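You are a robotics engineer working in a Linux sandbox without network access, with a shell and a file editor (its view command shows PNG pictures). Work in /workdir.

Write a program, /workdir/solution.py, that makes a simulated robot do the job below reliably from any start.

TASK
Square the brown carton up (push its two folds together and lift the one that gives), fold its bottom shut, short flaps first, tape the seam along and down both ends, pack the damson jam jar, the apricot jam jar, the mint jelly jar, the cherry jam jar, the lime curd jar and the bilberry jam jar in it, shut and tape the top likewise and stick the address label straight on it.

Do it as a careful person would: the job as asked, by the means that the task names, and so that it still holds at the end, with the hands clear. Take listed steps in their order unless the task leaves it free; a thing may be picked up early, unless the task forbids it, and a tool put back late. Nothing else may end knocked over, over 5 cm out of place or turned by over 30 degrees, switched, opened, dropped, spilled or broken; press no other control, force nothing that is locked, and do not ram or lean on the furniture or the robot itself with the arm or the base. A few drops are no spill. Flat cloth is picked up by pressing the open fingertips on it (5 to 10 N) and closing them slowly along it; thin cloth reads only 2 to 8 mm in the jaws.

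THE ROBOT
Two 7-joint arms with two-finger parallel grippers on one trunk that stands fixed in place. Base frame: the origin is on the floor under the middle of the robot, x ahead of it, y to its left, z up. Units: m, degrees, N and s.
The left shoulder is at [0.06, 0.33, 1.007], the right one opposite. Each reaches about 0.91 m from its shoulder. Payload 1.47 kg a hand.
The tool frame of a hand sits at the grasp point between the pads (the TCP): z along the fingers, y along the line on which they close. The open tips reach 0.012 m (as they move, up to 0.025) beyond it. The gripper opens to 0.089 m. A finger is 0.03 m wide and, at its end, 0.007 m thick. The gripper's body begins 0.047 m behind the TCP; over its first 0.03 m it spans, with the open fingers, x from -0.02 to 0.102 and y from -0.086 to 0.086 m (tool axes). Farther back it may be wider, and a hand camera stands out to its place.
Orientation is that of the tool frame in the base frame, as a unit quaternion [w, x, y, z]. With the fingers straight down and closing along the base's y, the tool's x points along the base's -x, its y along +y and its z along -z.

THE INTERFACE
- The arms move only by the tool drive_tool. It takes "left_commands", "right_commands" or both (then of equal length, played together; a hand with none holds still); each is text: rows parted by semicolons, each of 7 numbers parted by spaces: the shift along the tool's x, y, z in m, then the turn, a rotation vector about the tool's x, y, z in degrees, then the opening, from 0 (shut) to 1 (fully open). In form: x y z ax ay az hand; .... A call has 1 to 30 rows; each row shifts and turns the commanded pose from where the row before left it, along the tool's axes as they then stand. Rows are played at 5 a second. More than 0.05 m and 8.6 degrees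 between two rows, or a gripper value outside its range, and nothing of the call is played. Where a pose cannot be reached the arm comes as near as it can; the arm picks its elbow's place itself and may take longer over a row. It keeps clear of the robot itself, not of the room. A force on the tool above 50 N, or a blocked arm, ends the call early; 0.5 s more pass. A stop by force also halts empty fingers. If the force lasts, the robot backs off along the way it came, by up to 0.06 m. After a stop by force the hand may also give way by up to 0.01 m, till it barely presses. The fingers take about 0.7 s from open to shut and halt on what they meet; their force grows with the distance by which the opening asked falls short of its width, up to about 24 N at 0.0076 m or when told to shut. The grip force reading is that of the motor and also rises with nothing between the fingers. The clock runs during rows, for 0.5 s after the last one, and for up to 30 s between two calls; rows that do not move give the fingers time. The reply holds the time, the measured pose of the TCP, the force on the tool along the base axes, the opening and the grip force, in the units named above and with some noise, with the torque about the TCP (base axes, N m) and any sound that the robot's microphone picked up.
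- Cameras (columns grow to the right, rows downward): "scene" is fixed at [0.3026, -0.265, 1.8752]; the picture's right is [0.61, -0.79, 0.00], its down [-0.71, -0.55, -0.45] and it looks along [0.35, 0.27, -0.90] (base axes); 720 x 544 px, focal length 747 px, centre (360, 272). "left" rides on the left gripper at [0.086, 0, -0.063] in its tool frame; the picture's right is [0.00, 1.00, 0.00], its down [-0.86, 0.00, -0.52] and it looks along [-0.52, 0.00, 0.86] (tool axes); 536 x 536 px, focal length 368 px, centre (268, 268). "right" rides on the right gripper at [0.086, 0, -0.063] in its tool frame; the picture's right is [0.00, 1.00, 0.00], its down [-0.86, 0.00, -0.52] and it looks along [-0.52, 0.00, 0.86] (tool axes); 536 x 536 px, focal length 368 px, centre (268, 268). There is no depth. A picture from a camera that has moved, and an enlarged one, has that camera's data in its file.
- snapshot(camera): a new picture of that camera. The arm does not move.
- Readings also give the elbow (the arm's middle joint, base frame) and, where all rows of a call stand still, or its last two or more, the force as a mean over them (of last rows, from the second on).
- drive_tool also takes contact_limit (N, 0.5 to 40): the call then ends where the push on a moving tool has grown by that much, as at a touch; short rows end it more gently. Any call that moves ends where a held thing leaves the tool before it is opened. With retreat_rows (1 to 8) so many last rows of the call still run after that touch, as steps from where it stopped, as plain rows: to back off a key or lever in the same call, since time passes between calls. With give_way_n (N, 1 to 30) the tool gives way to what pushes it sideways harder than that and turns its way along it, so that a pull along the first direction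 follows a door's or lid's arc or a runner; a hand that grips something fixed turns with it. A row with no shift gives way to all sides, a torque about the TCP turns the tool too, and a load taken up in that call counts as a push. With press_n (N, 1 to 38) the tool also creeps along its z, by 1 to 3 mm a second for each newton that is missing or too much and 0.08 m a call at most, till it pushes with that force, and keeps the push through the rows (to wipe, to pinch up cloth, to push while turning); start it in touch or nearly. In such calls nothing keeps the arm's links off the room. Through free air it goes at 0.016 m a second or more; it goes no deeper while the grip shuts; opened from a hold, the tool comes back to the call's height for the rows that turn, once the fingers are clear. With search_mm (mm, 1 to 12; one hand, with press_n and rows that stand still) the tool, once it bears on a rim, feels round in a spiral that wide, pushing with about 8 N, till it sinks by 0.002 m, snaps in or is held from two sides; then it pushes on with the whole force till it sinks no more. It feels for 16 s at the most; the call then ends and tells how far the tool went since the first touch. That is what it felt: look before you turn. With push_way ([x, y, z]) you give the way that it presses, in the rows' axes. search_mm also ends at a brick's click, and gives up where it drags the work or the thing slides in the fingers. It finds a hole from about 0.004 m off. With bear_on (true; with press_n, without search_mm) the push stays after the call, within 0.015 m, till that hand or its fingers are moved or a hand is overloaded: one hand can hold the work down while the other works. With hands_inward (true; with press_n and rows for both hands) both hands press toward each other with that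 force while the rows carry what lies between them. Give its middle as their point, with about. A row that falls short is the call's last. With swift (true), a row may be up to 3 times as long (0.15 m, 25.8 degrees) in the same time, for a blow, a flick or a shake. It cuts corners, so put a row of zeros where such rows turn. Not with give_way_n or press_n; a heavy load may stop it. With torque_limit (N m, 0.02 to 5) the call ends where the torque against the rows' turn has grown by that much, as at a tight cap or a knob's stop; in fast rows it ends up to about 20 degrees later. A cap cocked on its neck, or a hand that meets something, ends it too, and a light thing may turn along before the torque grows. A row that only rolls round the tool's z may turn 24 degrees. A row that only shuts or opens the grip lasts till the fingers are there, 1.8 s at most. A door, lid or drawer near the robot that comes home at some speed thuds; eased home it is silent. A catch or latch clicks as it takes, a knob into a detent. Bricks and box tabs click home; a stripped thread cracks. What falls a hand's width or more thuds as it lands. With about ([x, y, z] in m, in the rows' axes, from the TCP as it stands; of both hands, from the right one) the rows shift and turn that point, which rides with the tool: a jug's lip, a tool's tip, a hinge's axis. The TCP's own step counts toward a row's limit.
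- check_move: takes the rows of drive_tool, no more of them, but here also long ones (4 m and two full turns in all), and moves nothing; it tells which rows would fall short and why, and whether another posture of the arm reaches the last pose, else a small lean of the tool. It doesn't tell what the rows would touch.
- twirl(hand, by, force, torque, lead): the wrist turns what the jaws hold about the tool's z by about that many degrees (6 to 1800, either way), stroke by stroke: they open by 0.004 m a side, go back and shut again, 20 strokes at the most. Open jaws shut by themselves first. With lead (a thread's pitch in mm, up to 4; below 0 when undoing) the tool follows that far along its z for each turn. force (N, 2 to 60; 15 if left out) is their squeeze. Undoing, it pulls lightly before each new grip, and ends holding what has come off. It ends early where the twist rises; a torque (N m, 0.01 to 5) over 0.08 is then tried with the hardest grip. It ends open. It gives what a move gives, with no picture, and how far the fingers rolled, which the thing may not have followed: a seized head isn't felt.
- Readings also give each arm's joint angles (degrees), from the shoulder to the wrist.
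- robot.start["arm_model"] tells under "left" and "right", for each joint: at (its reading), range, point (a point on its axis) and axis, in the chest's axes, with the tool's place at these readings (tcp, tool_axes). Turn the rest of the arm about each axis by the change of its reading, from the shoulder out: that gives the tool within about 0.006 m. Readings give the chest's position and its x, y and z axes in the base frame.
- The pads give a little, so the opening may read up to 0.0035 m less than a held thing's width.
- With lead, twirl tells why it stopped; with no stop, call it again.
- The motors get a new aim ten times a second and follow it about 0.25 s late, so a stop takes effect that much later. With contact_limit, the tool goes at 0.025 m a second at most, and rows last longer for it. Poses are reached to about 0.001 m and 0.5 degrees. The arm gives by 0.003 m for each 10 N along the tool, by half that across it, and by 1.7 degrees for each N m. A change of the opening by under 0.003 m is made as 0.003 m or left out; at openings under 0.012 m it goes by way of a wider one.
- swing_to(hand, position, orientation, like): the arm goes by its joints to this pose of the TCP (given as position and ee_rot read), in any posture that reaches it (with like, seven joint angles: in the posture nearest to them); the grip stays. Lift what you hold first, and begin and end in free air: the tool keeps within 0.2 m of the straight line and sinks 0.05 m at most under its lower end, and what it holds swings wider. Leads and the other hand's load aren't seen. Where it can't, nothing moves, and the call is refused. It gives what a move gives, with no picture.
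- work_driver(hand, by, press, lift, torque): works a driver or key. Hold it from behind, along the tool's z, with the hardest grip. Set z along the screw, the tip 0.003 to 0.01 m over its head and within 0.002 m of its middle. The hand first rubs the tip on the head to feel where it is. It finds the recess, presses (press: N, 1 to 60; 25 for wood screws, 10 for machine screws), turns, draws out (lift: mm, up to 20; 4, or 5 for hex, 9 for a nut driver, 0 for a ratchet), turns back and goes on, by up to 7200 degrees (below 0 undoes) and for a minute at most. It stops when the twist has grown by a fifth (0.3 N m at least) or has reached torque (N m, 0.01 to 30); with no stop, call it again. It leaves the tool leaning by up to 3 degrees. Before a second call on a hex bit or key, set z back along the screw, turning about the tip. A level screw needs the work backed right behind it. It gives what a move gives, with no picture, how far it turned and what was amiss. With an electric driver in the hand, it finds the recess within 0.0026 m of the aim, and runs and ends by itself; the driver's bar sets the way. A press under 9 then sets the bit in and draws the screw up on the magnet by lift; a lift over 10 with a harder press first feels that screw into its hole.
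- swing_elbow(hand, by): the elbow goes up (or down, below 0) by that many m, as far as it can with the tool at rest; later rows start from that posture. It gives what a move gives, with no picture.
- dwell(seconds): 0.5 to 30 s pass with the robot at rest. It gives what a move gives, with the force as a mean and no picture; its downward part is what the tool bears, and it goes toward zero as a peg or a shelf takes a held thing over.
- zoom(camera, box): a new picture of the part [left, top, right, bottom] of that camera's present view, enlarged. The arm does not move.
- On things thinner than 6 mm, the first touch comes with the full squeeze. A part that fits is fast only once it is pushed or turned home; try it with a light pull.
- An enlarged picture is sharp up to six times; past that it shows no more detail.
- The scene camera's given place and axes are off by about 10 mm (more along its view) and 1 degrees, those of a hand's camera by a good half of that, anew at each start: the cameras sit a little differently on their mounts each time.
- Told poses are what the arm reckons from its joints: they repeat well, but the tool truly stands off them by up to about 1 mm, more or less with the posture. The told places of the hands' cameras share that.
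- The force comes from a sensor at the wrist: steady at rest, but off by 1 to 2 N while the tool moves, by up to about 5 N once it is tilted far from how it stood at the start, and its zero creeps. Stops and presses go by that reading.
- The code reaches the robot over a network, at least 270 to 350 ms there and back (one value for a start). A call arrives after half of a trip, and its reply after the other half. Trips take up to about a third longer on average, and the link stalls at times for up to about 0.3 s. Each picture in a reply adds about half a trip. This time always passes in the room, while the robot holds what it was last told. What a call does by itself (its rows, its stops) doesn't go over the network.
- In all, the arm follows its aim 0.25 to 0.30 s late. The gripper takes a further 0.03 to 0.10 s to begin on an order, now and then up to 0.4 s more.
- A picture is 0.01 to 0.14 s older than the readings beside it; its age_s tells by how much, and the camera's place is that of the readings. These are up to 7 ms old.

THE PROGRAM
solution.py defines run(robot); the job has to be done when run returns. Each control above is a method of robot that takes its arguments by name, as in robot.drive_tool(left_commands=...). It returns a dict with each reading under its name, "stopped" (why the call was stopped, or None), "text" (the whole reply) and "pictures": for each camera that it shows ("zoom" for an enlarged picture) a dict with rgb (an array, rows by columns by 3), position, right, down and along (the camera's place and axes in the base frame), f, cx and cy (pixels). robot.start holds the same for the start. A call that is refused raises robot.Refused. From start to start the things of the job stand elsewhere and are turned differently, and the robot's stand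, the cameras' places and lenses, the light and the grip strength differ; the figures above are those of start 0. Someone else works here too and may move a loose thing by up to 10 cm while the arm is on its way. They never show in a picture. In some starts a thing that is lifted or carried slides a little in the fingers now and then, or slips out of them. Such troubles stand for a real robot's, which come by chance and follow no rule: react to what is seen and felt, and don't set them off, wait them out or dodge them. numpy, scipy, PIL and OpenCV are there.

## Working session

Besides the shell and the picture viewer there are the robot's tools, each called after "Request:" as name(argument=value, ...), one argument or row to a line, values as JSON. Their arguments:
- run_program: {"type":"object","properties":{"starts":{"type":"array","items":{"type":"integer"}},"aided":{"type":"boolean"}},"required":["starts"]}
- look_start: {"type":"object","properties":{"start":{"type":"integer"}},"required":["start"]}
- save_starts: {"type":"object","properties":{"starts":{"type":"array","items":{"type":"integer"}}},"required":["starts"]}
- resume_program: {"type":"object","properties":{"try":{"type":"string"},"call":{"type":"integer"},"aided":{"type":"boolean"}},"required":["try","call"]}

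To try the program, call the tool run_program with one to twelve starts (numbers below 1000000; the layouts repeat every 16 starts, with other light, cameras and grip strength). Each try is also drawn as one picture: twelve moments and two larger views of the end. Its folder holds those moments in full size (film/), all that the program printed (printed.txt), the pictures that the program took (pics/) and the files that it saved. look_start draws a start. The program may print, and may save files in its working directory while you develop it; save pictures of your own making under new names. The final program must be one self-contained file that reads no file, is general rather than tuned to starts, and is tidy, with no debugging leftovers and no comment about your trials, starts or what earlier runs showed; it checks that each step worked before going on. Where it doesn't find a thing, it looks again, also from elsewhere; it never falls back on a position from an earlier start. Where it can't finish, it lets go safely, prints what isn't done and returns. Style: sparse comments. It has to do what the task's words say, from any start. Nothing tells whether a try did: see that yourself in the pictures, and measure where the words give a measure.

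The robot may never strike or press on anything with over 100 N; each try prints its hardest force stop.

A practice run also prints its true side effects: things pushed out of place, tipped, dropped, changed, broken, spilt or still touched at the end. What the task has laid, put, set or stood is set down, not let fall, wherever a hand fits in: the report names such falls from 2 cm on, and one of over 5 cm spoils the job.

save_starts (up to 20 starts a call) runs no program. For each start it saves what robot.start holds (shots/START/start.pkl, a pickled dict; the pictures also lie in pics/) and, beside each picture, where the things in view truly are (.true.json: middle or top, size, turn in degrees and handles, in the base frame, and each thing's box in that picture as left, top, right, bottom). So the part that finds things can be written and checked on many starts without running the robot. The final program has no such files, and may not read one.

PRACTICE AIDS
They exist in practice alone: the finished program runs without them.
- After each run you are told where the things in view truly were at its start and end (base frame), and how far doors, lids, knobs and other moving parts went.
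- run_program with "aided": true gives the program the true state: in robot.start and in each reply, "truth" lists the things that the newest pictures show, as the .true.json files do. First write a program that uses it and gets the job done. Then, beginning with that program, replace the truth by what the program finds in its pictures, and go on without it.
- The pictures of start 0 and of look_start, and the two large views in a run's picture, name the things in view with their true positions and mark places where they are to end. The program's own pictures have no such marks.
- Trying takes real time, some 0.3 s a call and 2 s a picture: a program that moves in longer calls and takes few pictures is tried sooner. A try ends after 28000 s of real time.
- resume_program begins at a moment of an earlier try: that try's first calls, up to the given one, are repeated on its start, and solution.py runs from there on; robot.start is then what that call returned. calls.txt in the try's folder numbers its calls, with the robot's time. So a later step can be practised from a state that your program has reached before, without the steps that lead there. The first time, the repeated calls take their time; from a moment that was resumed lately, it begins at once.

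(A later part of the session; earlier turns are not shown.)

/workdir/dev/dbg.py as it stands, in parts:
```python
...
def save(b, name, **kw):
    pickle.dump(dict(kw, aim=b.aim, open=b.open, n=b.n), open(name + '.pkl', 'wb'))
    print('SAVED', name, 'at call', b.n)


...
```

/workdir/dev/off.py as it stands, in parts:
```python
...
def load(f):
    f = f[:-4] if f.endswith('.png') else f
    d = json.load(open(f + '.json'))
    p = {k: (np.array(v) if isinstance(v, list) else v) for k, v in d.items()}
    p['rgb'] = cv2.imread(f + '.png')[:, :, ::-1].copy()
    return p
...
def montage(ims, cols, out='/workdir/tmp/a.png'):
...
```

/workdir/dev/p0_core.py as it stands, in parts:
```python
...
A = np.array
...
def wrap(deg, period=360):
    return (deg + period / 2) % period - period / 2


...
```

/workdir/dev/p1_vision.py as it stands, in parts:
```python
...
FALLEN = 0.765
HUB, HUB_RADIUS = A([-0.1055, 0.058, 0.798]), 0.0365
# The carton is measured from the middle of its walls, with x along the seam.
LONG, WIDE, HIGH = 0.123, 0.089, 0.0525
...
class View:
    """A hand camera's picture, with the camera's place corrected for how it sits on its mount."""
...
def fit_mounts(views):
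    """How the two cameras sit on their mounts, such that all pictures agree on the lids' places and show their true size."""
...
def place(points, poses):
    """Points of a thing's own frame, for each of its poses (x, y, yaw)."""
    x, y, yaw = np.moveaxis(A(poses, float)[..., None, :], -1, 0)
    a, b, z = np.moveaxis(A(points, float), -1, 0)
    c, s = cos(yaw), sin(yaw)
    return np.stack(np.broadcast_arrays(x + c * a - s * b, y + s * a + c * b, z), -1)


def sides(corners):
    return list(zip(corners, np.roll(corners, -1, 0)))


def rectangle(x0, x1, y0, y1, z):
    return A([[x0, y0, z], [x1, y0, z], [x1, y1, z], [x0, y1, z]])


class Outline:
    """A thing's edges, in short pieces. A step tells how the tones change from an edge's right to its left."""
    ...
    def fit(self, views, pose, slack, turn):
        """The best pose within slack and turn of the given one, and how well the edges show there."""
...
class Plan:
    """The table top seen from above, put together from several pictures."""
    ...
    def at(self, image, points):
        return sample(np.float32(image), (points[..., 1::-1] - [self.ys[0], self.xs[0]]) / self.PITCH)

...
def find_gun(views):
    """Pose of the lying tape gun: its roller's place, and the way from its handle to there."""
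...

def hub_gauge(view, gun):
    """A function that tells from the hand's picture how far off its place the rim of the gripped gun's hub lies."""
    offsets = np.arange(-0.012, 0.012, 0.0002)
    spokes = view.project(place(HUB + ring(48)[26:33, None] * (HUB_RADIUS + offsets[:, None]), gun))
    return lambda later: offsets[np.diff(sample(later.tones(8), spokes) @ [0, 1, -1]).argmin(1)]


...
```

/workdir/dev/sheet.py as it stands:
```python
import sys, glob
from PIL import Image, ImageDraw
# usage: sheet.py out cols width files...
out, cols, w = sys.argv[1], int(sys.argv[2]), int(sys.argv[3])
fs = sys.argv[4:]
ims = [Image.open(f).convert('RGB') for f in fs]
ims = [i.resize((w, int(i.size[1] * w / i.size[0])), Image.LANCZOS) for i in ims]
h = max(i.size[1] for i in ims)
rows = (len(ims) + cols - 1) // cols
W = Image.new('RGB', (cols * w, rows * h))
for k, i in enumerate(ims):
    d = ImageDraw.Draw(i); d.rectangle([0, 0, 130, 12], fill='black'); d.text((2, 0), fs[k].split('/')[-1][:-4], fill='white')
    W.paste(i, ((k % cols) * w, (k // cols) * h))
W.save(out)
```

Request:
run_program(
  starts=[140,141,142,143,144,145],
)

```text
start 140: the program ran to its end; ended at 162 s after 85 calls; force stops 0; side effects: none; picture: runs/076_start140/film.png
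truly, at the start (base frame, m): damson jam jar middle [0.608, 0.275, 0.772], turned -130.0 degrees; brown carton inside top [0.621, 0.073, 0.828], turned -89.0 degrees; apricot jam jar middle [0.443, 0.223, 0.772], turned 60.0 degrees; mint jelly jar middle [0.73, 0.318, 0.772], turned -174.0 degrees; cherry jam jar middle [0.529, -0.245, 0.772], turned 107.0 degrees; lime curd jar middle [0.609, -0.259, 0.772], turned -66.0 degrees; bilberry jam jar middle [0.759, -0.239, 0.772], turned 138.0 degrees; address label middle [0.56, 0.422, 0.816], turned -74.0 degrees; brown carton back bottom flap middle [0.573, -0.098, 0.752], turned to 0.0 degrees (shut 90.0, open 0.0); brown carton left bottom flap middle [0.575, 0.107, 0.749], turned to 0.0 degrees (shut 90.0, open 0.0); brown carton front bottom flap middle [0.571, 0.072, 0.742], turned to 0.0 degrees (shut 90.0, open 0.0); brown carton back wall middle [0.667, -0.097, 0.752], turned to 178.0 degrees (shut 90.0, open 0.0); brown carton left wall middle [0.665, 0.108, 0.749], turned to 2.0 degrees (shut 90.0, open 0.0); label feeder middle [0.585, 0.429, 0.777], turned -74.0 degrees; brown carton back top flap middle [0.761, -0.095, 0.752], turned to 0.0 degrees (shut 90.0, open 0.0)
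truly, at the end (base frame, m): damson jam jar middle [0.608, 0.275, 0.772], turned -130.0 degrees; brown carton inside top [0.621, 0.073, 0.828], turned -89.0 degrees; apricot jam jar middle [0.443, 0.223, 0.772], turned 60.0 degrees; mint jelly jar middle [0.73, 0.318, 0.772], turned -174.0 degrees; cherry jam jar middle [0.529, -0.245, 0.772], turned 107.0 degrees; lime curd jar middle [0.607, -0.258, 0.772], turned -66.0 degrees; bilberry jam jar middle [0.759, -0.239, 0.772], turned 138.0 degrees; address label middle [0.56, 0.422, 0.816], turned -74.0 degrees; red tape gun middle [0.507, -0.375, 0.767], turned 14.0 degrees; brown carton right bottom flap middle [0.578, -0.133, 0.745], turned to -0.0 degrees (shut 90.0, open 0.0); brown carton right wall middle [0.668, -0.132, 0.745], turned to 2.0 degrees (shut 90.0, open 0.0); label feeder middle [0.585, 0.429, 0.777], turned -74.0 degrees; brown carton back bottom flap middle [0.573, -0.098, 0.752], turned to 0.0 degrees (shut 90.0, open 0.0); brown carton back wall middle [0.667, -0.097, 0.752], turned to 178.0 degrees (shut 90.0, open 0.0); brown carton right top flap middle [0.758, -0.131, 0.745], turned to -0.0 degrees (shut 90.0, open 0.0); brown carton back top flap middle [0.761, -0.095, 0.752], turned to 0.0 degrees (shut 90.0, open 0.0)
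truly, parts that move: brown carton back bottom flap turns from 90 (shut) to 0 (open) degrees: 0 at the start, 0 to 0 on the way, 0 at the end; brown carton left bottom flap turns from 90 (shut) to 0 (open) degrees: 0 at the start, 0 to 0 on the way, 0 at the end; brown carton front bottom flap turns from 90 (shut) to 0 (open) degrees: 0 at the start, 0 to 0 on the way, 0 at the end; brown carton back wall turns from 90 (shut) to 0 (open) degrees: 178 at the start, 178 to 178 on the way, 178 at the end; brown carton left wall turns from 90 (shut) to 0 (open) degrees: 2 at the start, 2 to 2 on the way, 2 at the end; brown carton back top flap turns from 90 (shut) to 0 (open) degrees: 0 at the start, 0 to 0 on the way, 0 at the end; brown carton left top flap turns from 90 (shut) to 0 (open) degrees: 0 at the start, 0 to 0 on the way, 0 at the end; brown carton front top flap turns from 90 (shut) to 0 (open) degrees: 0 at the start, 0 to 0 on the way, 0 at the end
home [ 0.77 -0.43  0.  ]; | drop 0.3 None At 112 s: the tape gun is not where it was.
At 161 s: the tape gun is not where it was.
FAIL it did not work out in 2 attempts

start 141: the program ran to its end; ended at 155 s after 77 calls; force stops 0; side effects: none; picture: runs/076_start141/film.png
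truly, at the start (base frame, m): brown carton middle [0.57, 0.071, 0.742], turned -103.0 degrees; damson jam jar middle [0.462, 0.268, 0.772], turned -76.0 degrees; brown carton inside top [0.527, 0.081, 0.828], turned -103.0 degrees; apricot jam jar middle [0.466, 0.367, 0.772], turned 3.0 degrees; mint jelly jar middle [0.599, 0.276, 0.772], turned 33.0 degrees; cherry jam jar middle [0.434, -0.227, 0.772], turned -77.0 degrees; lime curd jar middle [0.552, -0.25, 0.772], turned -89.0 degrees; bilberry jam jar middle [0.695, -0.234, 0.772], turned -123.0 degrees; address label middle [0.654, 0.401, 0.816], turned -65.0 degrees; brown carton back wall middle [0.532, -0.094, 0.752], turned to 178.0 degrees (shut 90.0, open 0.0); brown carton back bottom flap middle [0.44, -0.073, 0.752], turned to 0.0 degrees (shut 90.0, open 0.0); brown carton back top flap middle [0.623, -0.116, 0.752], turned to 0.0 degrees (shut 90.0, open 0.0); brown carton front bottom flap middle [0.479, 0.093, 0.742], turned to 0.0 degrees (shut 90.0, open 0.0); brown carton left bottom flap middle [0.491, 0.126, 0.749], turned to 0.0 degrees (shut 90.0, open 0.0); brown carton left wall middle [0.578, 0.105, 0.749], turned to 2.0 degrees (shut 90.0, open 0.0); brown carton front top flap middle [0.662, 0.05, 0.742], turned to 0.0 degrees (shut 90.0, open 0.0)
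truly, at the end (base frame, m): brown carton middle [0.569, 0.078, 0.746], turned -102.0 degrees; damson jam jar middle [0.462, 0.268, 0.772], turned -76.0 degrees; brown carton inside top [0.525, 0.084, 0.833], turned -102.0 degrees; apricot jam jar middle [0.466, 0.367, 0.772], turned 3.0 degrees; mint jelly jar middle [0.599, 0.276, 0.772], turned 33.0 degrees; cherry jam jar middle [0.434, -0.227, 0.772], turned -77.0 degrees; lime curd jar middle [0.52, -0.17, 0.774], turned 89.0 degrees; bilberry jam jar middle [0.695, -0.234, 0.772], turned -123.0 degrees; address label middle [0.654, 0.401, 0.816], turned -65.0 degrees; red tape gun middle [0.606, -0.233, 0.772], turned -76.0 degrees; brown carton left bottom flap middle [0.489, 0.131, 0.754], turned to 0.0 degrees (shut 90.0, open 0.0); label feeder middle [0.678, 0.412, 0.777], turned -65.0 degrees; brown carton right bottom flap middle [0.438, -0.103, 0.742], turned to 0.0 degrees (shut 90.0, open 0.0); brown carton front bottom flap middle [0.477, 0.098, 0.746], turned to 0.0 degrees (shut 90.0, open 0.0); brown carton right wall middle [0.526, -0.123, 0.742], turned to 2.0 degrees (shut 90.0, open 0.0)
truly, parts that move: brown carton back wall turns from 90 (shut) to 0 (open) degrees: 178 at the start, 178 to 178 on the way, 178 at the end; brown carton back bottom flap turns from 90 (shut) to 0 (open) degrees: 0 at the start, 0 to 0 on the way, 0 at the end; brown carton back top flap turns from 90 (shut) to 0 (open) degrees: 0 at the start, 0 to 0.4 on the way, 0.4 at the end; brown carton front bottom flap turns from 90 (shut) to 0 (open) degrees: 0 at the start, 0 to 0 on the way, 0 at the end; brown carton left bottom flap turns from 90 (shut) to 0 (open) degrees: 0 at the start, 0 to 0 on the way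, 0 at the end; brown carton left wall turns from 90 (shut) to 0 (open) degrees: 2 at the start, 2 to 2 on the way, 2 at the end; brown carton front top flap turns from 90 (shut) to 0 (open) degrees: 0 at the start, 0 to 0 on the way, 0 at the end; brown carton left top flap turns from 90 (shut) to 0 (open) degrees: 0 at the start, 0 to 0 on the way, 0 at the end
home [ 0.72 -0.44 -0.75]; | drop 0.9 None At 116 s: the tape gun is not where it was.
At 155 s: the flat carton is not to be seen.
FAIL it did not work out in 2 attempts

start 142: the program ran to its end; ended at 165 s after 87 calls; force stops 0; side effects: none; picture: runs/076_start142/film.png
truly, at the start (base frame, m): brown carton middle [0.655, 0.035, 0.742], turned -90.0 degrees; damson jam jar middle [0.528, 0.241, 0.772], turned 87.0 degrees; brown carton inside top [0.61, 0.035, 0.828], turned -90.0 degrees; apricot jam jar middle [0.599, 0.222, 0.772], turned -2.0 degrees; mint jelly jar middle [0.785, 0.188, 0.772], turned 79.0 degrees; cherry jam jar middle [0.505, -0.293, 0.772], turned -119.0 degrees; lime curd jar middle [0.726, -0.298, 0.772], turned 7.0 degrees; bilberry jam jar middle [0.837, -0.241, 0.772], turned -175.0 degrees; address label middle [0.68, 0.335, 0.816], turned -90.0 degrees; brown carton back bottom flap middle [0.561, -0.135, 0.752], turned to 0.0 degrees (shut 90.0, open 0.0); brown carton left bottom flap middle [0.565, 0.07, 0.749], turned to 0.0 degrees (shut 90.0, open 0.0); brown carton front bottom flap middle [0.561, 0.035, 0.742], turned to 0.0 degrees (shut 90.0, open 0.0); brown carton back wall middle [0.655, -0.135, 0.752], turned to 178.0 degrees (shut 90.0, open 0.0); brown carton left wall middle [0.655, 0.07, 0.749], turned to 2.0 degrees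 (shut 90.0, open 0.0); label feeder middle [0.706, 0.335, 0.777], turned -90.0 degrees; brown carton back top flap middle [0.749, -0.135, 0.752], turned to 0.0 degrees (shut 90.0, open 0.0)
truly, at the end (base frame, m): damson jam jar middle [0.528, 0.241, 0.772], turned 87.0 degrees; brown carton inside top [0.61, 0.035, 0.828], turned -90.0 degrees; apricot jam jar middle [0.599, 0.222, 0.772], turned -2.0 degrees; mint jelly jar middle [0.785, 0.188, 0.772], turned 79.0 degrees; cherry jam jar middle [0.505, -0.293, 0.772], turned -119.0 degrees; lime curd jar middle [0.726, -0.298, 0.772], turned 6.0 degrees; bilberry jam jar middle [0.837, -0.241, 0.772], turned -175.0 degrees; address label middle [0.68, 0.335, 0.816], turned -90.0 degrees; red tape gun middle [0.727, -0.404, 0.767], turned -139.0 degrees; brown carton right wall middle [0.655, -0.17, 0.745], turned to 2.0 degrees (shut 90.0, open 0.0); brown carton right bottom flap middle [0.565, -0.17, 0.745], turned to -0.0 degrees (shut 90.0, open 0.0); brown carton right top flap middle [0.745, -0.17, 0.745], turned to -0.0 degrees (shut 90.0, open 0.0); brown carton back wall middle [0.655, -0.135, 0.752], turned to 178.0 degrees (shut 90.0, open 0.0); brown carton back bottom flap middle [0.561, -0.135, 0.752], turned to 0.0 degrees (shut 90.0, open 0.0); brown carton back top flap middle [0.749, -0.135, 0.752], turned to 0.0 degrees (shut 90.0, open 0.0); label feeder middle [0.706, 0.335, 0.777], turned -90.0 degrees
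truly, parts that move: brown carton back bottom flap turns from 90 (shut) to 0 (open) degrees: 0 at the start, 0 to 0 on the way, 0 at the end; brown carton left bottom flap turns from 90 (shut) to 0 (open) degrees: 0 at the start, 0 to 0 on the way, 0 at the end; brown carton front bottom flap turns from 90 (shut) to 0 (open) degrees: 0 at the start, 0 to 0 on the way, 0 at the end; brown carton back wall turns from 90 (shut) to 0 (open) degrees: 178 at the start, 178 to 178 on the way, 178 at the end; brown carton left wall turns from 90 (shut) to 0 (open) degrees: 2 at the start, 2 to 2 on the way, 2 at the end; brown carton back top flap turns from 90 (shut) to 0 (open) degrees: 0 at the start, 0 to 0 on the way, 0 at the end; brown carton right bottom flap turns from 90 (shut) to 0 (open) degrees: -0 at the start, -0 to -0 on the way, -0 at the end; brown carton right wall turns from 90 (shut) to 0 (open) degrees: 2 at the start, 2 to 2 on the way, 2 at the end
home [ 0.82 -0.48  0.  ]; | drop 0.9 None At 116 s: the tape gun is not where it was.
At 164 s: the tape gun is not where it was.
FAIL it did not work out in 2 attempts

start 143: the program ran to its end; ended at 154 s after 76 calls; force stops 0; side effects: none; picture: runs/076_start143/film.png
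truly, at the start (base frame, m): brown carton middle [0.552, -0.015, 0.742], turned -77.0 degrees; damson jam jar middle [0.462, 0.17, 0.772], turned 173.0 degrees; brown carton inside top [0.508, -0.025, 0.828], turned -77.0 degrees; apricot jam jar middle [0.43, 0.307, 0.772], turned -110.0 degrees; mint jelly jar middle [0.575, 0.191, 0.772], turned 106.0 degrees; cherry jam jar middle [0.477, -0.378, 0.772], turned -1.0 degrees; lime curd jar middle [0.599, -0.358, 0.772], turned -30.0 degrees; bilberry jam jar middle [0.761, -0.145, 0.772], turned -76.0 degrees; address label middle [0.701, 0.287, 0.816], turned -127.0 degrees; brown carton back bottom flap middle [0.499, -0.202, 0.752], turned to 0.0 degrees (shut 90.0, open 0.0); brown carton left bottom flap middle [0.456, -0.001, 0.749], turned to 0.0 degrees (shut 90.0, open 0.0); brown carton left wall middle [0.544, 0.019, 0.749], turned to 2.0 degrees (shut 90.0, open 0.0); brown carton back wall middle [0.59, -0.181, 0.752], turned to 178.0 degrees (shut 90.0, open 0.0); brown carton front bottom flap middle [0.46, -0.036, 0.742], turned to 0.0 degrees (shut 90.0, open 0.0); label feeder middle [0.722, 0.271, 0.777], turned -127.0 degrees; brown carton left top flap middle [0.631, 0.039, 0.749], turned to 0.0 degrees (shut 90.0, open 0.0)
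truly, at the end (base frame, m): brown carton middle [0.551, -0.014, 0.746], turned -77.0 degrees; damson jam jar middle [0.462, 0.17, 0.772], turned 173.0 degrees; brown carton inside top [0.508, -0.027, 0.833], turned -77.0 degrees; apricot jam jar middle [0.43, 0.307, 0.772], turned -110.0 degrees; mint jelly jar middle [0.575, 0.191, 0.772], turned 106.0 degrees; cherry jam jar middle [0.477, -0.378, 0.772], turned -1.0 degrees; lime curd jar middle [0.599, -0.359, 0.772], turned -30.0 degrees; bilberry jam jar middle [0.761, -0.145, 0.772], turned -76.0 degrees; address label middle [0.701, 0.287, 0.816], turned -127.0 degrees; red tape gun middle [0.56, -0.253, 0.778], turned 16.0 degrees; brown carton back bottom flap middle [0.498, -0.201, 0.75], turned to 0.4 degrees (shut 90.0, open 0.0); brown carton back wall middle [0.59, -0.18, 0.75], turned to 178.0 degrees (shut 90.0, open 0.0)
truly, parts that move: brown carton back bottom flap turns from 90 (shut) to 0 (open) degrees: 0 at the start, 0 to 0.4 on the way, 0.4 at the end; brown carton left bottom flap turns from 90 (shut) to 0 (open) degrees: 0 at the start, 0 to 0 on the way, -0 at the end; brown carton left wall turns from 90 (shut) to 0 (open) degrees: 2 at the start, 2 to 2 on the way, 2 at the end; brown carton back wall turns from 90 (shut) to 0 (open) degrees: 178 at the start, 178 to 178 on the way, 178 at the end; brown carton front bottom flap turns from 90 (shut) to 0 (open) degrees: 0 at the start, 0 to 0.3 on the way, 0.3 at the end; brown carton left top flap turns from 90 (shut) to 0 (open) degrees: 0 at the start, 0 to 0.3 on the way, 0.3 at the end; brown carton back top flap turns from 90 (shut) to 0 (open) degrees: 0 at the start, -0.1 to 0 on the way, -0.1 at the end; brown carton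 front top flap turns from 90 (shut) to 0 (open) degrees: 0 at the start, 0 to 0 on the way, -0 at the end
home [ 0.72 -0.53  0.25]; | drop 0.9 [ 0.71 -0.26 16.5 ] At 118 s: something is in the way of the right hand.
At 154 s: the flat carton is not to be seen.
FAIL it did not work out in 2 attempts

start 144: the program ran to its end; ended at 173 s after 87 calls; force stops 0; side effects: none; picture: runs/076_start144/film.png
truly, at the start (base frame, m): brown carton middle [0.658, 0.088, 0.742], turned -103.0 degrees; damson jam jar middle [0.541, 0.4, 0.772], turned -57.0 degrees; brown carton inside top [0.614, 0.098, 0.828], turned -103.0 degrees; apricot jam jar middle [0.628, 0.28, 0.772], turned 77.0 degrees; mint jelly jar middle [0.796, 0.273, 0.772], turned -26.0 degrees; cherry jam jar middle [0.567, -0.23, 0.772], turned -108.0 degrees; lime curd jar middle [0.673, -0.253, 0.772], turned -77.0 degrees; bilberry jam jar middle [0.878, -0.228, 0.772], turned 134.0 degrees; address label middle [0.658, 0.421, 0.816], turned -83.0 degrees; brown carton left bottom flap middle [0.578, 0.142, 0.749], turned to 0.0 degrees (shut 90.0, open 0.0); brown carton front bottom flap middle [0.566, 0.108, 0.742], turned to 0.0 degrees (shut 90.0, open 0.0); brown carton left wall middle [0.666, 0.122, 0.749], turned to 2.0 degrees (shut 90.0, open 0.0); brown carton back bottom flap middle [0.529, -0.057, 0.752], turned to 0.0 degrees (shut 90.0, open 0.0); label feeder middle [0.684, 0.424, 0.777], turned -83.0 degrees; brown carton back wall middle [0.621, -0.078, 0.752], turned to 178.0 degrees (shut 90.0, open 0.0); brown carton left top flap middle [0.753, 0.102, 0.749], turned to 0.0 degrees (shut 90.0, open 0.0)
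truly, at the end (base frame, m): damson jam jar middle [0.541, 0.4, 0.772], turned -57.0 degrees; brown carton inside top [0.614, 0.098, 0.828], turned -103.0 degrees; apricot jam jar middle [0.628, 0.28, 0.772], turned 77.0 degrees; mint jelly jar middle [0.796, 0.273, 0.772], turned -26.0 degrees; cherry jam jar middle [0.567, -0.23, 0.772], turned -108.0 degrees; lime curd jar middle [0.673, -0.253, 0.772], turned -77.0 degrees; bilberry jam jar middle [0.878, -0.228, 0.772], turned 134.0 degrees; address label middle [0.658, 0.421, 0.816], turned -83.0 degrees; red tape gun middle [0.667, -0.34, 0.786], turned -3.0 degrees; brown carton right top flap middle [0.701, -0.132, 0.745], turned to -0.0 degrees (shut 90.0, open 0.0); brown carton right wall middle [0.613, -0.112, 0.745], turned to 2.0 degrees (shut 90.0, open 0.0); brown carton back top flap middle [0.712, -0.099, 0.752], turned to 0.0 degrees (shut 90.0, open 0.0); brown carton back wall middle [0.621, -0.078, 0.752], turned to 178.0 degrees (shut 90.0, open 0.0); brown carton left bottom flap middle [0.578, 0.142, 0.749], turned to 0.0 degrees (shut 90.0, open 0.0); label feeder middle [0.684, 0.424, 0.777], turned -83.0 degrees
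truly, parts that move: brown carton left bottom flap turns from 90 (shut) to 0 (open) degrees: 0 at the start, 0 to 0 on the way, 0 at the end; brown carton front bottom flap turns from 90 (shut) to 0 (open) degrees: 0 at the start, 0 to 0 on the way, 0 at the end; brown carton left wall turns from 90 (shut) to 0 (open) degrees: 2 at the start, 2 to 2 on the way, 2 at the end; brown carton back bottom flap turns from 90 (shut) to 0 (open) degrees: 0 at the start, 0 to 0 on the way, 0 at the end; brown carton back wall turns from 90 (shut) to 0 (open) degrees: 178 at the start, 178 to 178 on the way, 178 at the end; brown carton left top flap turns from 90 (shut) to 0 (open) degrees: 0 at the start, 0 to 0 on the way, 0 at the end; brown carton back top flap turns from 90 (shut) to 0 (open) degrees: 0 at the start, 0 to 0 on the way, 0 at the end; brown carton front top flap turns from 90 (shut) to 0 (open) degrees: 0 at the start, 0 to 0 on the way, 0 at the end
home [ 0.82 -0.43  0.25]; | drop 0.1 None At 122 s: the tape gun is not where it was.
At 172 s: the tape gun is not where it was.
FAIL it did not work out in 2 attempts

start 145: the program ran to its end; ended at 159 s after 86 calls; force stops 0; side effects: none; picture: runs/076_start145/film.png
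truly, at the start (base frame, m): brown carton middle [0.505, 0.085, 0.742], turned -90.0 degrees; damson jam jar middle [0.394, 0.266, 0.772], turned 67.0 degrees; brown carton inside top [0.46, 0.085, 0.828], turned -90.0 degrees; apricot jam jar middle [0.384, 0.352, 0.772], turned -103.0 degrees; mint jelly jar middle [0.735, 0.234, 0.772], turned -107.0 degrees; cherry jam jar middle [0.406, -0.235, 0.772], turned -34.0 degrees; lime curd jar middle [0.529, -0.245, 0.772], turned -70.0 degrees; bilberry jam jar middle [0.682, -0.224, 0.772], turned -173.0 degrees; address label middle [0.532, 0.303, 0.816], turned -107.0 degrees; brown carton back bottom flap middle [0.411, -0.085, 0.752], turned to 0.0 degrees (shut 90.0, open 0.0); label feeder middle [0.557, 0.296, 0.777], turned -107.0 degrees; brown carton left bottom flap middle [0.415, 0.12, 0.749], turned to 0.0 degrees (shut 90.0, open 0.0); brown carton left wall middle [0.505, 0.12, 0.749], turned to 2.0 degrees (shut 90.0, open 0.0); brown carton front bottom flap middle [0.411, 0.085, 0.742], turned to 0.0 degrees (shut 90.0, open 0.0); brown carton back wall middle [0.505, -0.085, 0.752], turned to 178.0 degrees (shut 90.0, open 0.0); brown carton left top flap middle [0.595, 0.12, 0.749], turned to 0.0 degrees (shut 90.0, open 0.0)
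truly, at the end (base frame, m): damson jam jar middle [0.394, 0.266, 0.772], turned 67.0 degrees; brown carton inside top [0.46, 0.085, 0.828], turned -90.0 degrees; apricot jam jar middle [0.384, 0.352, 0.772], turned -103.0 degrees; mint jelly jar middle [0.735, 0.234, 0.772], turned -107.0 degrees; cherry jam jar middle [0.406, -0.235, 0.772], turned -34.0 degrees; lime curd jar middle [0.529, -0.245, 0.772], turned -70.0 degrees; bilberry jam jar middle [0.689, -0.21, 0.772], turned -159.0 degrees; address label middle [0.532, 0.303, 0.816], turned -107.0 degrees; label feeder middle [0.557, 0.296, 0.777], turned -107.0 degrees; brown carton right wall middle [0.505, -0.12, 0.745], turned to 2.0 degrees (shut 90.0, open 0.0); brown carton right bottom flap middle [0.415, -0.12, 0.745], turned to -0.0 degrees (shut 90.0, open 0.0); red tape gun middle [0.847, -0.384, 0.767], turned -141.0 degrees; brown carton right top flap middle [0.595, -0.12, 0.745], turned to -0.0 degrees (shut 90.0, open 0.0); brown carton back wall middle [0.505, -0.085, 0.752], turned to 178.0 degrees (shut 90.0, open 0.0); brown carton back bottom flap middle [0.411, -0.085, 0.752], turned to 0.0 degrees (shut 90.0, open 0.0); brown carton left bottom flap middle [0.415, 0.12, 0.749], turned to 0.0 degrees (shut 90.0, open 0.0)
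truly, parts that move: brown carton back bottom flap turns from 90 (shut) to 0 (open) degrees: 0 at the start, 0 to 0 on the way, 0 at the end; brown carton left bottom flap turns from 90 (shut) to 0 (open) degrees: 0 at the start, 0 to 0 on the way, 0 at the end; brown carton left wall turns from 90 (shut) to 0 (open) degrees: 2 at the start, 2 to 2 on the way, 2 at the end; brown carton front bottom flap turns from 90 (shut) to 0 (open) degrees: 0 at the start, 0 to 0 on the way, 0 at the end; brown carton back wall turns from 90 (shut) to 0 (open) degrees: 178 at the start, 178 to 178 on the way, 178 at the end; brown carton left top flap turns from 90 (shut) to 0 (open) degrees: 0 at the start, 0 to 0 on the way, 0 at the end; brown carton back top flap turns from 90 (shut) to 0 (open) degrees: 0 at the start, 0 to 0 on the way, 0 at the end; brown carton front top flap turns from 90 (shut) to 0 (open) degrees: 0 at the start, 0 to 0 on the way, 0 at the end
home [ 0.67 -0.43 -1.  ]; | drop 0.4 None At 112 s: the tape gun is not where it was.
At 158 s: the tape gun is not where it was.
FAIL it did not work out in 2 attempts
```

```bash
cd /workdir; python3 dev/sheet.py /tmp/s.png 3 430 runs/076_start14*/drop_0.png; ls runs/076_start140/pics | tail -30 | tr '\n' ' '
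```

```text
071_right.json 071_right.png 073_right.json 073_right.png 076_right.json 076_right.png 082_left.json 082_left.png 083_right.json 083_right.png 086_left.json 086_left.png 087_right.json 087_right.png 089_left.json 089_left.png 090_right.json 090_right.png 093_left.json 093_left.png 094_right.json 094_right.png 101_right.json 101_right.png 103_right.json 103_right.png 105_right.json 105_right.png 107_right.json 107_right.png 
```

View /tmp/s.png

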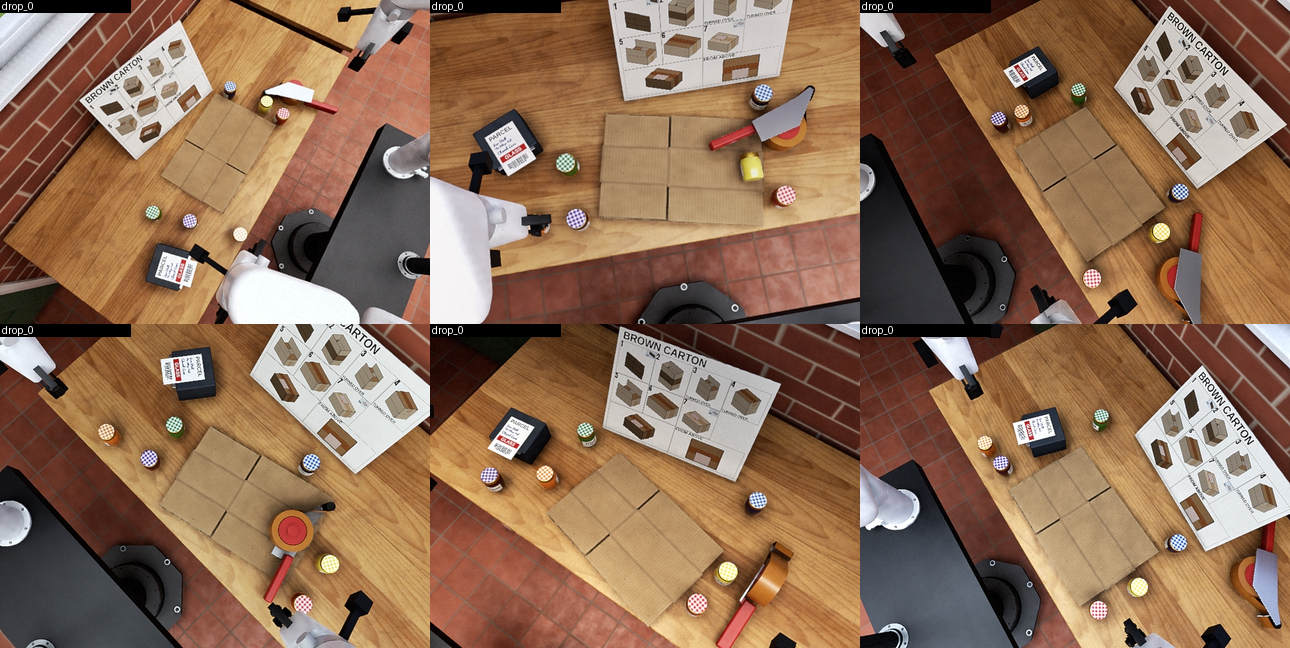

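```bash
cd /workdir/dev; cat off.py | head -30; cat > g1.py <<'EOF'
exec(open('/workdir/dev/off.py').read()); exec(open('/workdir/dev/p2_job.py').read())
from PIL import Image
import pickle
cases = {}
for s in range(140, 146):
    d = '/workdir/runs/076_start%d' % s
    fs = [f for f in sorted(glob.glob(d + '/pics/*.png')) if '000_' not in f]
    mk = lambda f, m: View(load(f), 'left' if 'left' in f else 'right', 0.0888, m)
    m = fit_mounts([mk(f, np.zeros(6)) for f in fs[:10]])
    k = [i for i, f in enumerate(fs) if 'scene' in f][0]
    cases[s] = m, fs[k + 1:k + 9], fs[k + 9:k + 13], fs[:8]
pickle.dump(cases, open('/tmp/gcases.pkl', 'wb'))
rows = []
for s, (m, fs, close, _) in cases.items():
    views = [View(load(f), h, 0.0888, m[h]) for f in fs for h in ['left' if 'left' in f else 'right']]
    plan = Plan(views, 0.78)
    red = np.clip((plan.red - plan.yellow) * 200, 0, 255)
    rows.append(np.uint8(red[::-1, ::-1][:, 180:]))
Image.fromarray(np.hstack(rows)).save('/tmp/a.png')
print([c[2][1] for c in cases.values()])
EOF
python3 g1.py; python3 - <<'EOF'
import pickle
from PIL import Image
c = pickle.load(open('/tmp/gcases.pkl','rb'))
im = Image.new('RGB', (1320, 213 + 2*440))
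im.paste(Image.open('/tmp/a.png'), (0, 0))
for k, (s, v) in enumerate(c.items()):
    f = [f for f in v[2] if 'right' in f][1 if s != 143 else 0]
    im.paste(Image.open(f).resize((440, 440)), (k % 3 * 440, 213 + k // 3 * 440))
im.save('/tmp/s.png')
EOF
```

```text
import json, glob, pickle, sys, time, os
for _f in ('p0_core.py', 'p1_vision.py'):
    if os.path.exists('/workdir/dev/' + _f): exec(open('/workdir/dev/' + _f).read())
np.set_printoptions(precision=4, suppress=True, linewidth=160)
def load(f):
    f = f[:-4] if f.endswith('.png') else f
    d = json.load(open(f + '.json'))
    p = {k: (np.array(v) if isinstance(v, list) else v) for k, v in d.items()}
    p['rgb'] = cv2.imread(f + '.png')[:, :, ::-1].copy()
    return p
def things(s):
    T = {}
    for f in glob.glob('/workdir/shots/%d/pics/*.true.json' % (s % 16)):
        for t in json.load(open(f))['things']: T[t['name']] = t
    return T
def montage(ims, cols, out='/workdir/tmp/a.png'):
    h, w = max(i.shape[0] for i in ims), max(i.shape[1] for i in ims)
    rows = (len(ims) + cols - 1) // cols
    M = np.zeros((rows * h, cols * w, 3), np.uint8)
    for k, i in enumerate(ims):
        i = np.clip(i, 0, 255).astype(np.uint8)
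        if i.ndim == 2: i = np.dstack([i] * 3)
        M[k // cols * h:k // cols * h + i.shape[0], k % cols * w:k % cols * w + i.shape[1]] = i
    cv2.imwrite(out, M[:, :, ::-1])
['/workdir/runs/076_start140/pics/071_right.png', '/workdir/runs/076_start141/pics/071_right.png', '/workdir/runs/076_start142/pics/073_right.png', '/workdir/runs/076_start143/pics/081_left.png', '/workdir/runs/076_start144/pics/075_right.png', '/workdir/runs/076_start145/pics/072_right.png']
```

View /tmp/s.png

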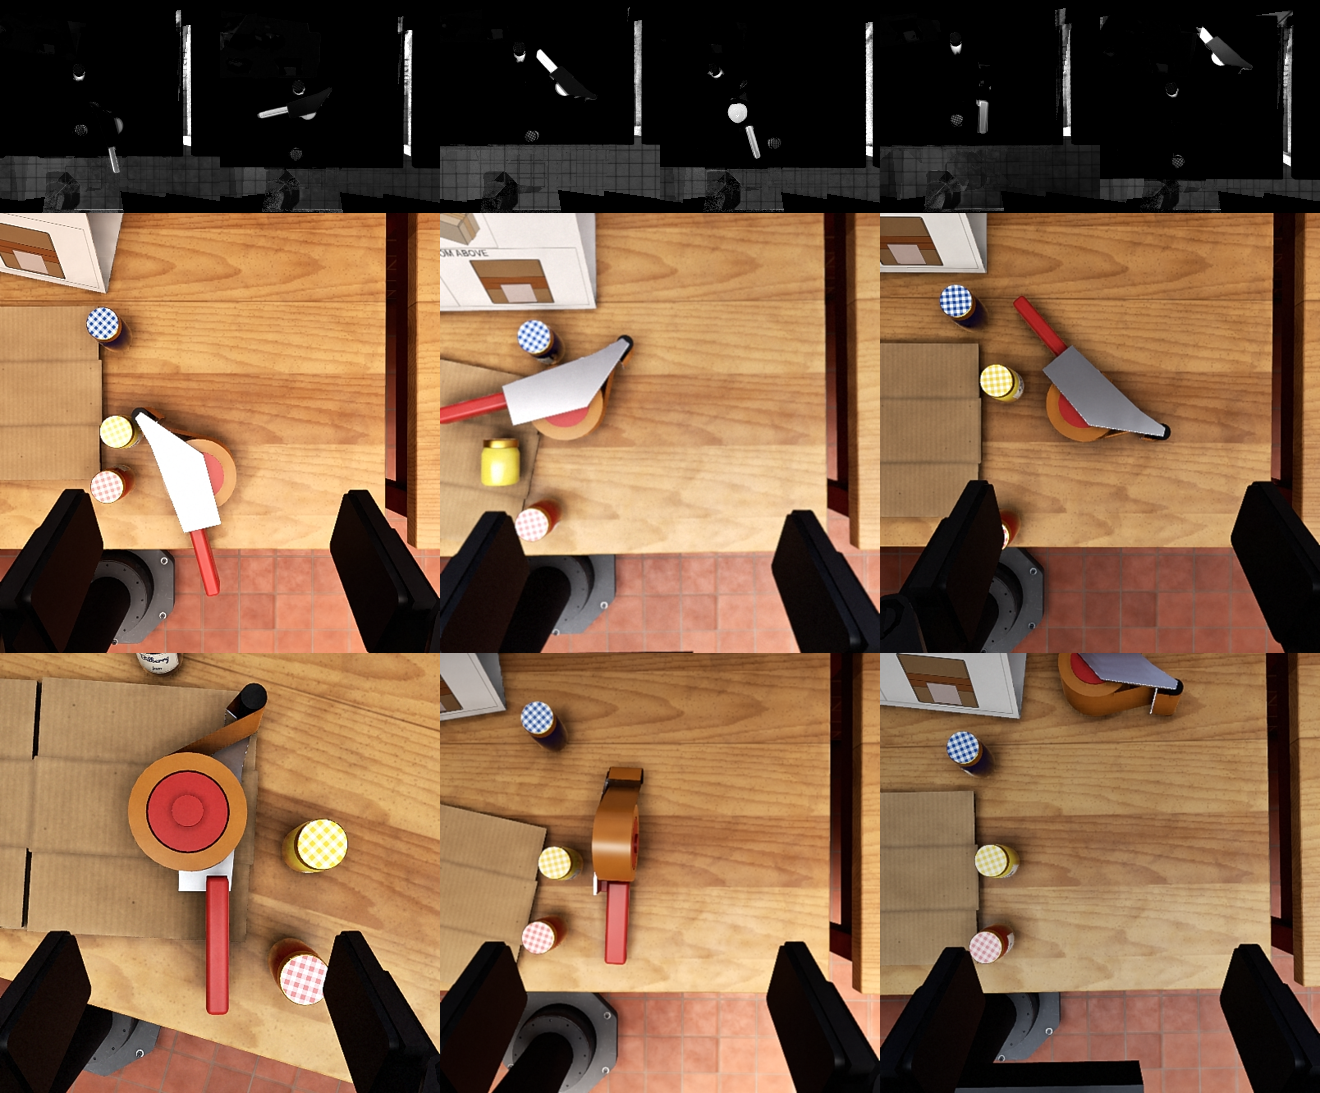

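```bash
cd /workdir/dev; python3 - <<'EOF'
s = open('p1_vision.py').read()
old = "def hub_gauge(view, gun):\n"
new = '''def find_handle(views):
    """Pose that the tape gun's handle gives it, and which of its sides is up: 'hub', 'plate' or 'edge'."""
    plan = Plan(views, HANDLE[2])
    red = np.clip(plan.red - plan.yellow, 0, 0.6) * (plan.light > np.median(plan.light[plan.brown]) - 1.2)
    grey = np.clip(0.3 - 2 * abs(plan.yellow) - abs(plan.red), 0, 0.2)
    middles = plan.places[ndimage.minimum_filter(red, 3) > 0.3]
    if not len(middles):
        return None, None
    poses = A([(x, y, yaw) for x, y, _ in middles for yaw in range(0, 360, 5)])
    mean = lambda image, start, end: plan.at(image, place(np.linspace((*start, 0), (*end, 0), 8), poses)).mean(1)
    bar = mean(red, (-0.048, 0), (0.048, 0)) - np.maximum(*(mean(red, (-0.048, b), (0.048, b)) for b in (-0.028, 0.028)))
    bar -= 0.5 * mean(red, (-0.072, -0.005), (-0.072, 0.005))
    ups = {'hub': 0.3 * mean(red, (0.11, 0.026), (0.16, 0.026)), 'plate': mean(grey, (0.07, -0.005), (0.15, -0.005)), 'edge': 0.08}
    up = max(ups, key=lambda side: (bar + ups[side]).max())
    best = (bar + ups[up]).argmax()
    if bar[best] < 0.25:
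        return None, None
    half = 0.015 if up == 'edge' else 0.011
    pose, _ = Outline(sides(rectangle(0.04, -0.0545, half, -half, HANDLE[2]))[:3], A([0, 1, -1]), piece=0.022).fit(views, poses[best], 0.012, 6)
    return np.r_[place([-HANDLE], pose)[0, :2], wrap(pose[2])], up


def hub_gauge(view, gun):
'''
assert s.count(old) == 1
s = s.replace(old, new)
old = "HUB, HUB_RADIUS = A([-0.1055, 0.058, 0.798]), 0.0365\n"
s = s.replace(old, old + "HANDLE = A([-0.24, 0.032, 0.78])\n")
open('p1_vision.py', 'w').write(s)
EOF
cat > g2.py <<'EOF'
exec(open('/workdir/dev/off.py').read()); exec(open('/workdir/dev/p2_job.py').read())
cases = pickle.load(open('/tmp/gcases.pkl', 'rb'))
truth = {140: (0.507, -0.375, 14), 141: (0.606, -0.233, -76), 142: (0.727, -0.404, -139), 143: (0.56, -0.253, 16), 144: (0.667, -0.34, -3), 145: (0.847, -0.384, -141)}
def show(r):
    pose, up = r
    if pose is None: return None
    b = {'hub': 0.05, 'plate': 0.014, 'edge': 0.032}[up]
    return up, np.r_[place([[-0.141, b, 0]], pose)[0, :2], pose[2]].round(3).tolist()
for s, (m, fs, close, first) in cases.items():
    mk = lambda fs: [View(load(f), h, 0.0888, m[h]) for f in fs for h in ['left' if 'left' in f else 'right']]
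    t = time.time()
    print(s, truth[s], show(find_handle(mk(fs))), '%.1fs' % (time.time() - t), [show(find_handle(mk([f]))) for f in close[:2] if 'right' in f])
    v = mk(first); a, up = find_handle(v); print('    start', up, (a - find_gun(v)).round(3) if a is not None else None)
EOF
python3 g2.py
```

```text
140 (0.507, -0.375, 14) ('plate', [0.522, -0.385, 3.314]) 1.6s [('plate', [0.316, -0.396, -162.762]), ('plate', [0.52, -0.659, -179.401])]
    start hub [ 0.002 -0.001  0.266]
141 (0.606, -0.233, -76) ('plate', [0.604, -0.234, -77.239]) 1.2s [('plate', [0.576, -0.172, 104.236]), ('plate', [0.605, -0.233, -77.041])]
    start hub [ 0.002 -0.001  0.351]
142 (0.727, -0.404, -139) ('plate', [0.724, -0.403, -137.406]) 3.0s [('plate', [0.723, -0.408, -138.647]), ('plate', [0.724, -0.406, -139.179])]
    start hub [ 0.001 -0.001  0.333]
143 (0.56, -0.253, 16) ('hub', [0.561, -0.257, 15.455]) 1.2s [('hub', [0.557, -0.254, 16.574])]
    start hub [-0.001 -0.001  0.149]
144 (0.667, -0.34, -3) ('edge', [0.491, -0.342, -178.295]) 1.1s [('plate', [0.492, -0.326, 179.069]), ('plate', [0.469, -0.323, 178.382])]
    start hub [ 0.001 -0.001  0.482]
145 (0.847, -0.384, -141) ('plate', [1.017, -0.537, 88.936]) 1.2s [None, ('plate', [0.917, -0.323, 37.238])]
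    start hub [0.001 0.001 1.   ]
```

```bash
cd /workdir/dev; cat > g3.py <<'EOF'
exec(open('/workdir/dev/off.py').read()); exec(open('/workdir/dev/p2_job.py').read())
cases = pickle.load(open('/tmp/gcases.pkl', 'rb'))
ims = []
for s in (140, 144, 145):
    m, fs, close, first = cases[s]
    mk = lambda fs: [View(load(f), h, 0.0888, m[h]) for f in fs for h in ['left' if 'left' in f else 'right']]
    for v in (mk(fs), mk(close[:1])):
        plan = Plan(v, 0.78)
        red = np.clip(plan.red - plan.yellow, 0, 1) * (plan.light > np.median(plan.light[plan.brown]) - 1.2)
        grey = np.clip(0.3 - 2 * abs(plan.yellow) - abs(plan.red), 0, 0.2) * (plan.light > 0)
        ims.append(np.dstack([red * 255, grey * 1000, (plan.light > 0) * 60])[::-1, ::-1][:, 180:].repeat(2, 0).repeat(2, 1))
montage(ims[::2] + ims[1::2], 3, '/tmp/s.png')
EOF
python3 g3.py
```

```text
(no output)
```

View /tmp/s.png

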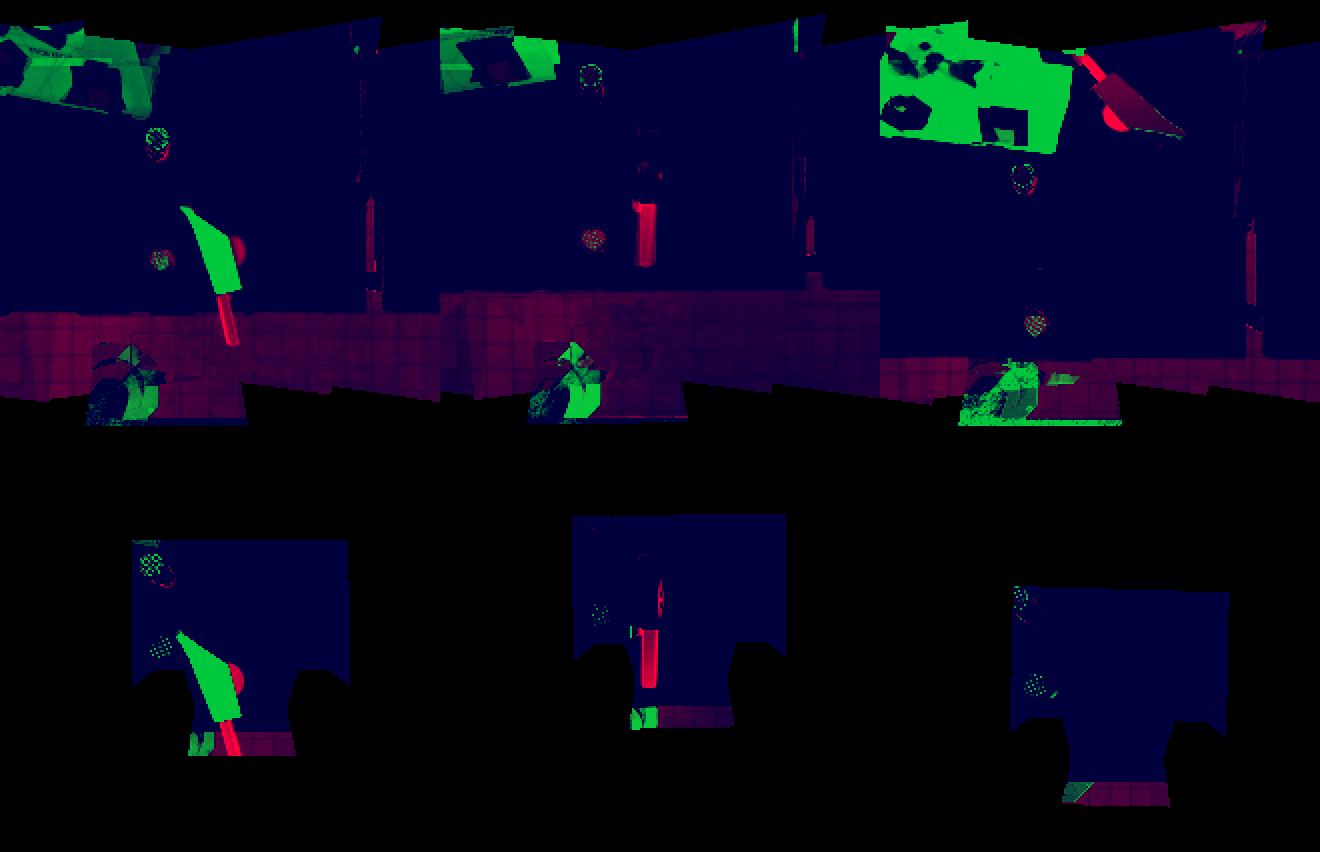

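```bash
cd /workdir/dev; python3 - <<'EOF'
s = open('p1_vision.py').read()
for old, new in [
 ("    red = np.clip(plan.red - plan.yellow, 0, 0.6) * (plan.light > np.median(plan.light[plan.brown]) - 1.2)\n",
  "    red = np.clip(plan.red - 2 * np.maximum(plan.yellow, 0), 0, 0.6) * (plan.light > np.median(plan.light[plan.brown]) - 1.2)\n"),
 ("    grey = np.clip(0.3 - 2 * abs(plan.yellow) - abs(plan.red), 0, 0.2)\n",
  "    grey = np.clip(0.35 - plan.red - plan.yellow, 0, 0.2) * (plan.light > 0)\n"),
 ("""    ups = {'hub': 0.3 * mean(red, (0.11, 0.026), (0.16, 0.026)), 'plate': mean(grey, (0.07, -0.005), (0.15, -0.005)), 'edge': 0.08}
""", """    ups = {'hub': 0.3 * mean(red, (0.11, 0.026), (0.16, 0.026)), 'plate': mean(grey, (0.07, -0.005), (0.15, -0.005)),
           'edge': 0.08 * mean(np.clip(plan.yellow, 0, 1), (0.09, 0), (0.18, 0))}
"""),
 ("> 0.3]\n    if not len(middles)", "> 0.25]\n    if not len(middles)"),
]:
    assert s.count(old) == 1, old
    s = s.replace(old, new)
open('p1_vision.py', 'w').write(s)
EOF
python3 g2.py
```

```text
140 (0.507, -0.375, 14) ('plate', [0.523, -0.385, 2.759]) 0.5s [('plate', [0.522, -0.371, 15.832]), ('plate', [0.515, -0.374, 14.89])]
    start hub [ 0.002 -0.001  0.266]
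141 (0.606, -0.233, -76) ('plate', [0.604, -0.234, -77.239]) 0.4s [('plate', [0.576, -0.172, 104.125]), ('plate', [0.604, -0.227, -76.919])]
    start hub [ 0.002 -0.001  0.351]
142 (0.727, -0.404, -139) ('plate', [0.724, -0.403, -137.406]) 0.4s [('plate', [0.723, -0.408, -138.647]), ('plate', [0.723, -0.406, -139.335])]
    start hub [ 0.001 -0.001  0.333]
143 (0.56, -0.253, 16) ('hub', [0.561, -0.255, 16.164]) 0.5s [('hub', [0.557, -0.253, 16.653])]
    start hub [-0.001 -0.001  0.149]
144 (0.667, -0.34, -3) ('edge', [0.669, -0.343, -1.713]) 0.4s [('plate', [0.492, -0.327, 179.424]), ('plate', [0.469, -0.323, 178.382])]
    start hub [ 0.001 -0.001  0.482]
145 (0.847, -0.384, -141) ('plate', [0.83, -0.399, -136.131]) 0.4s [None, None]
    start hub [0.001 0.001 1.   ]
```

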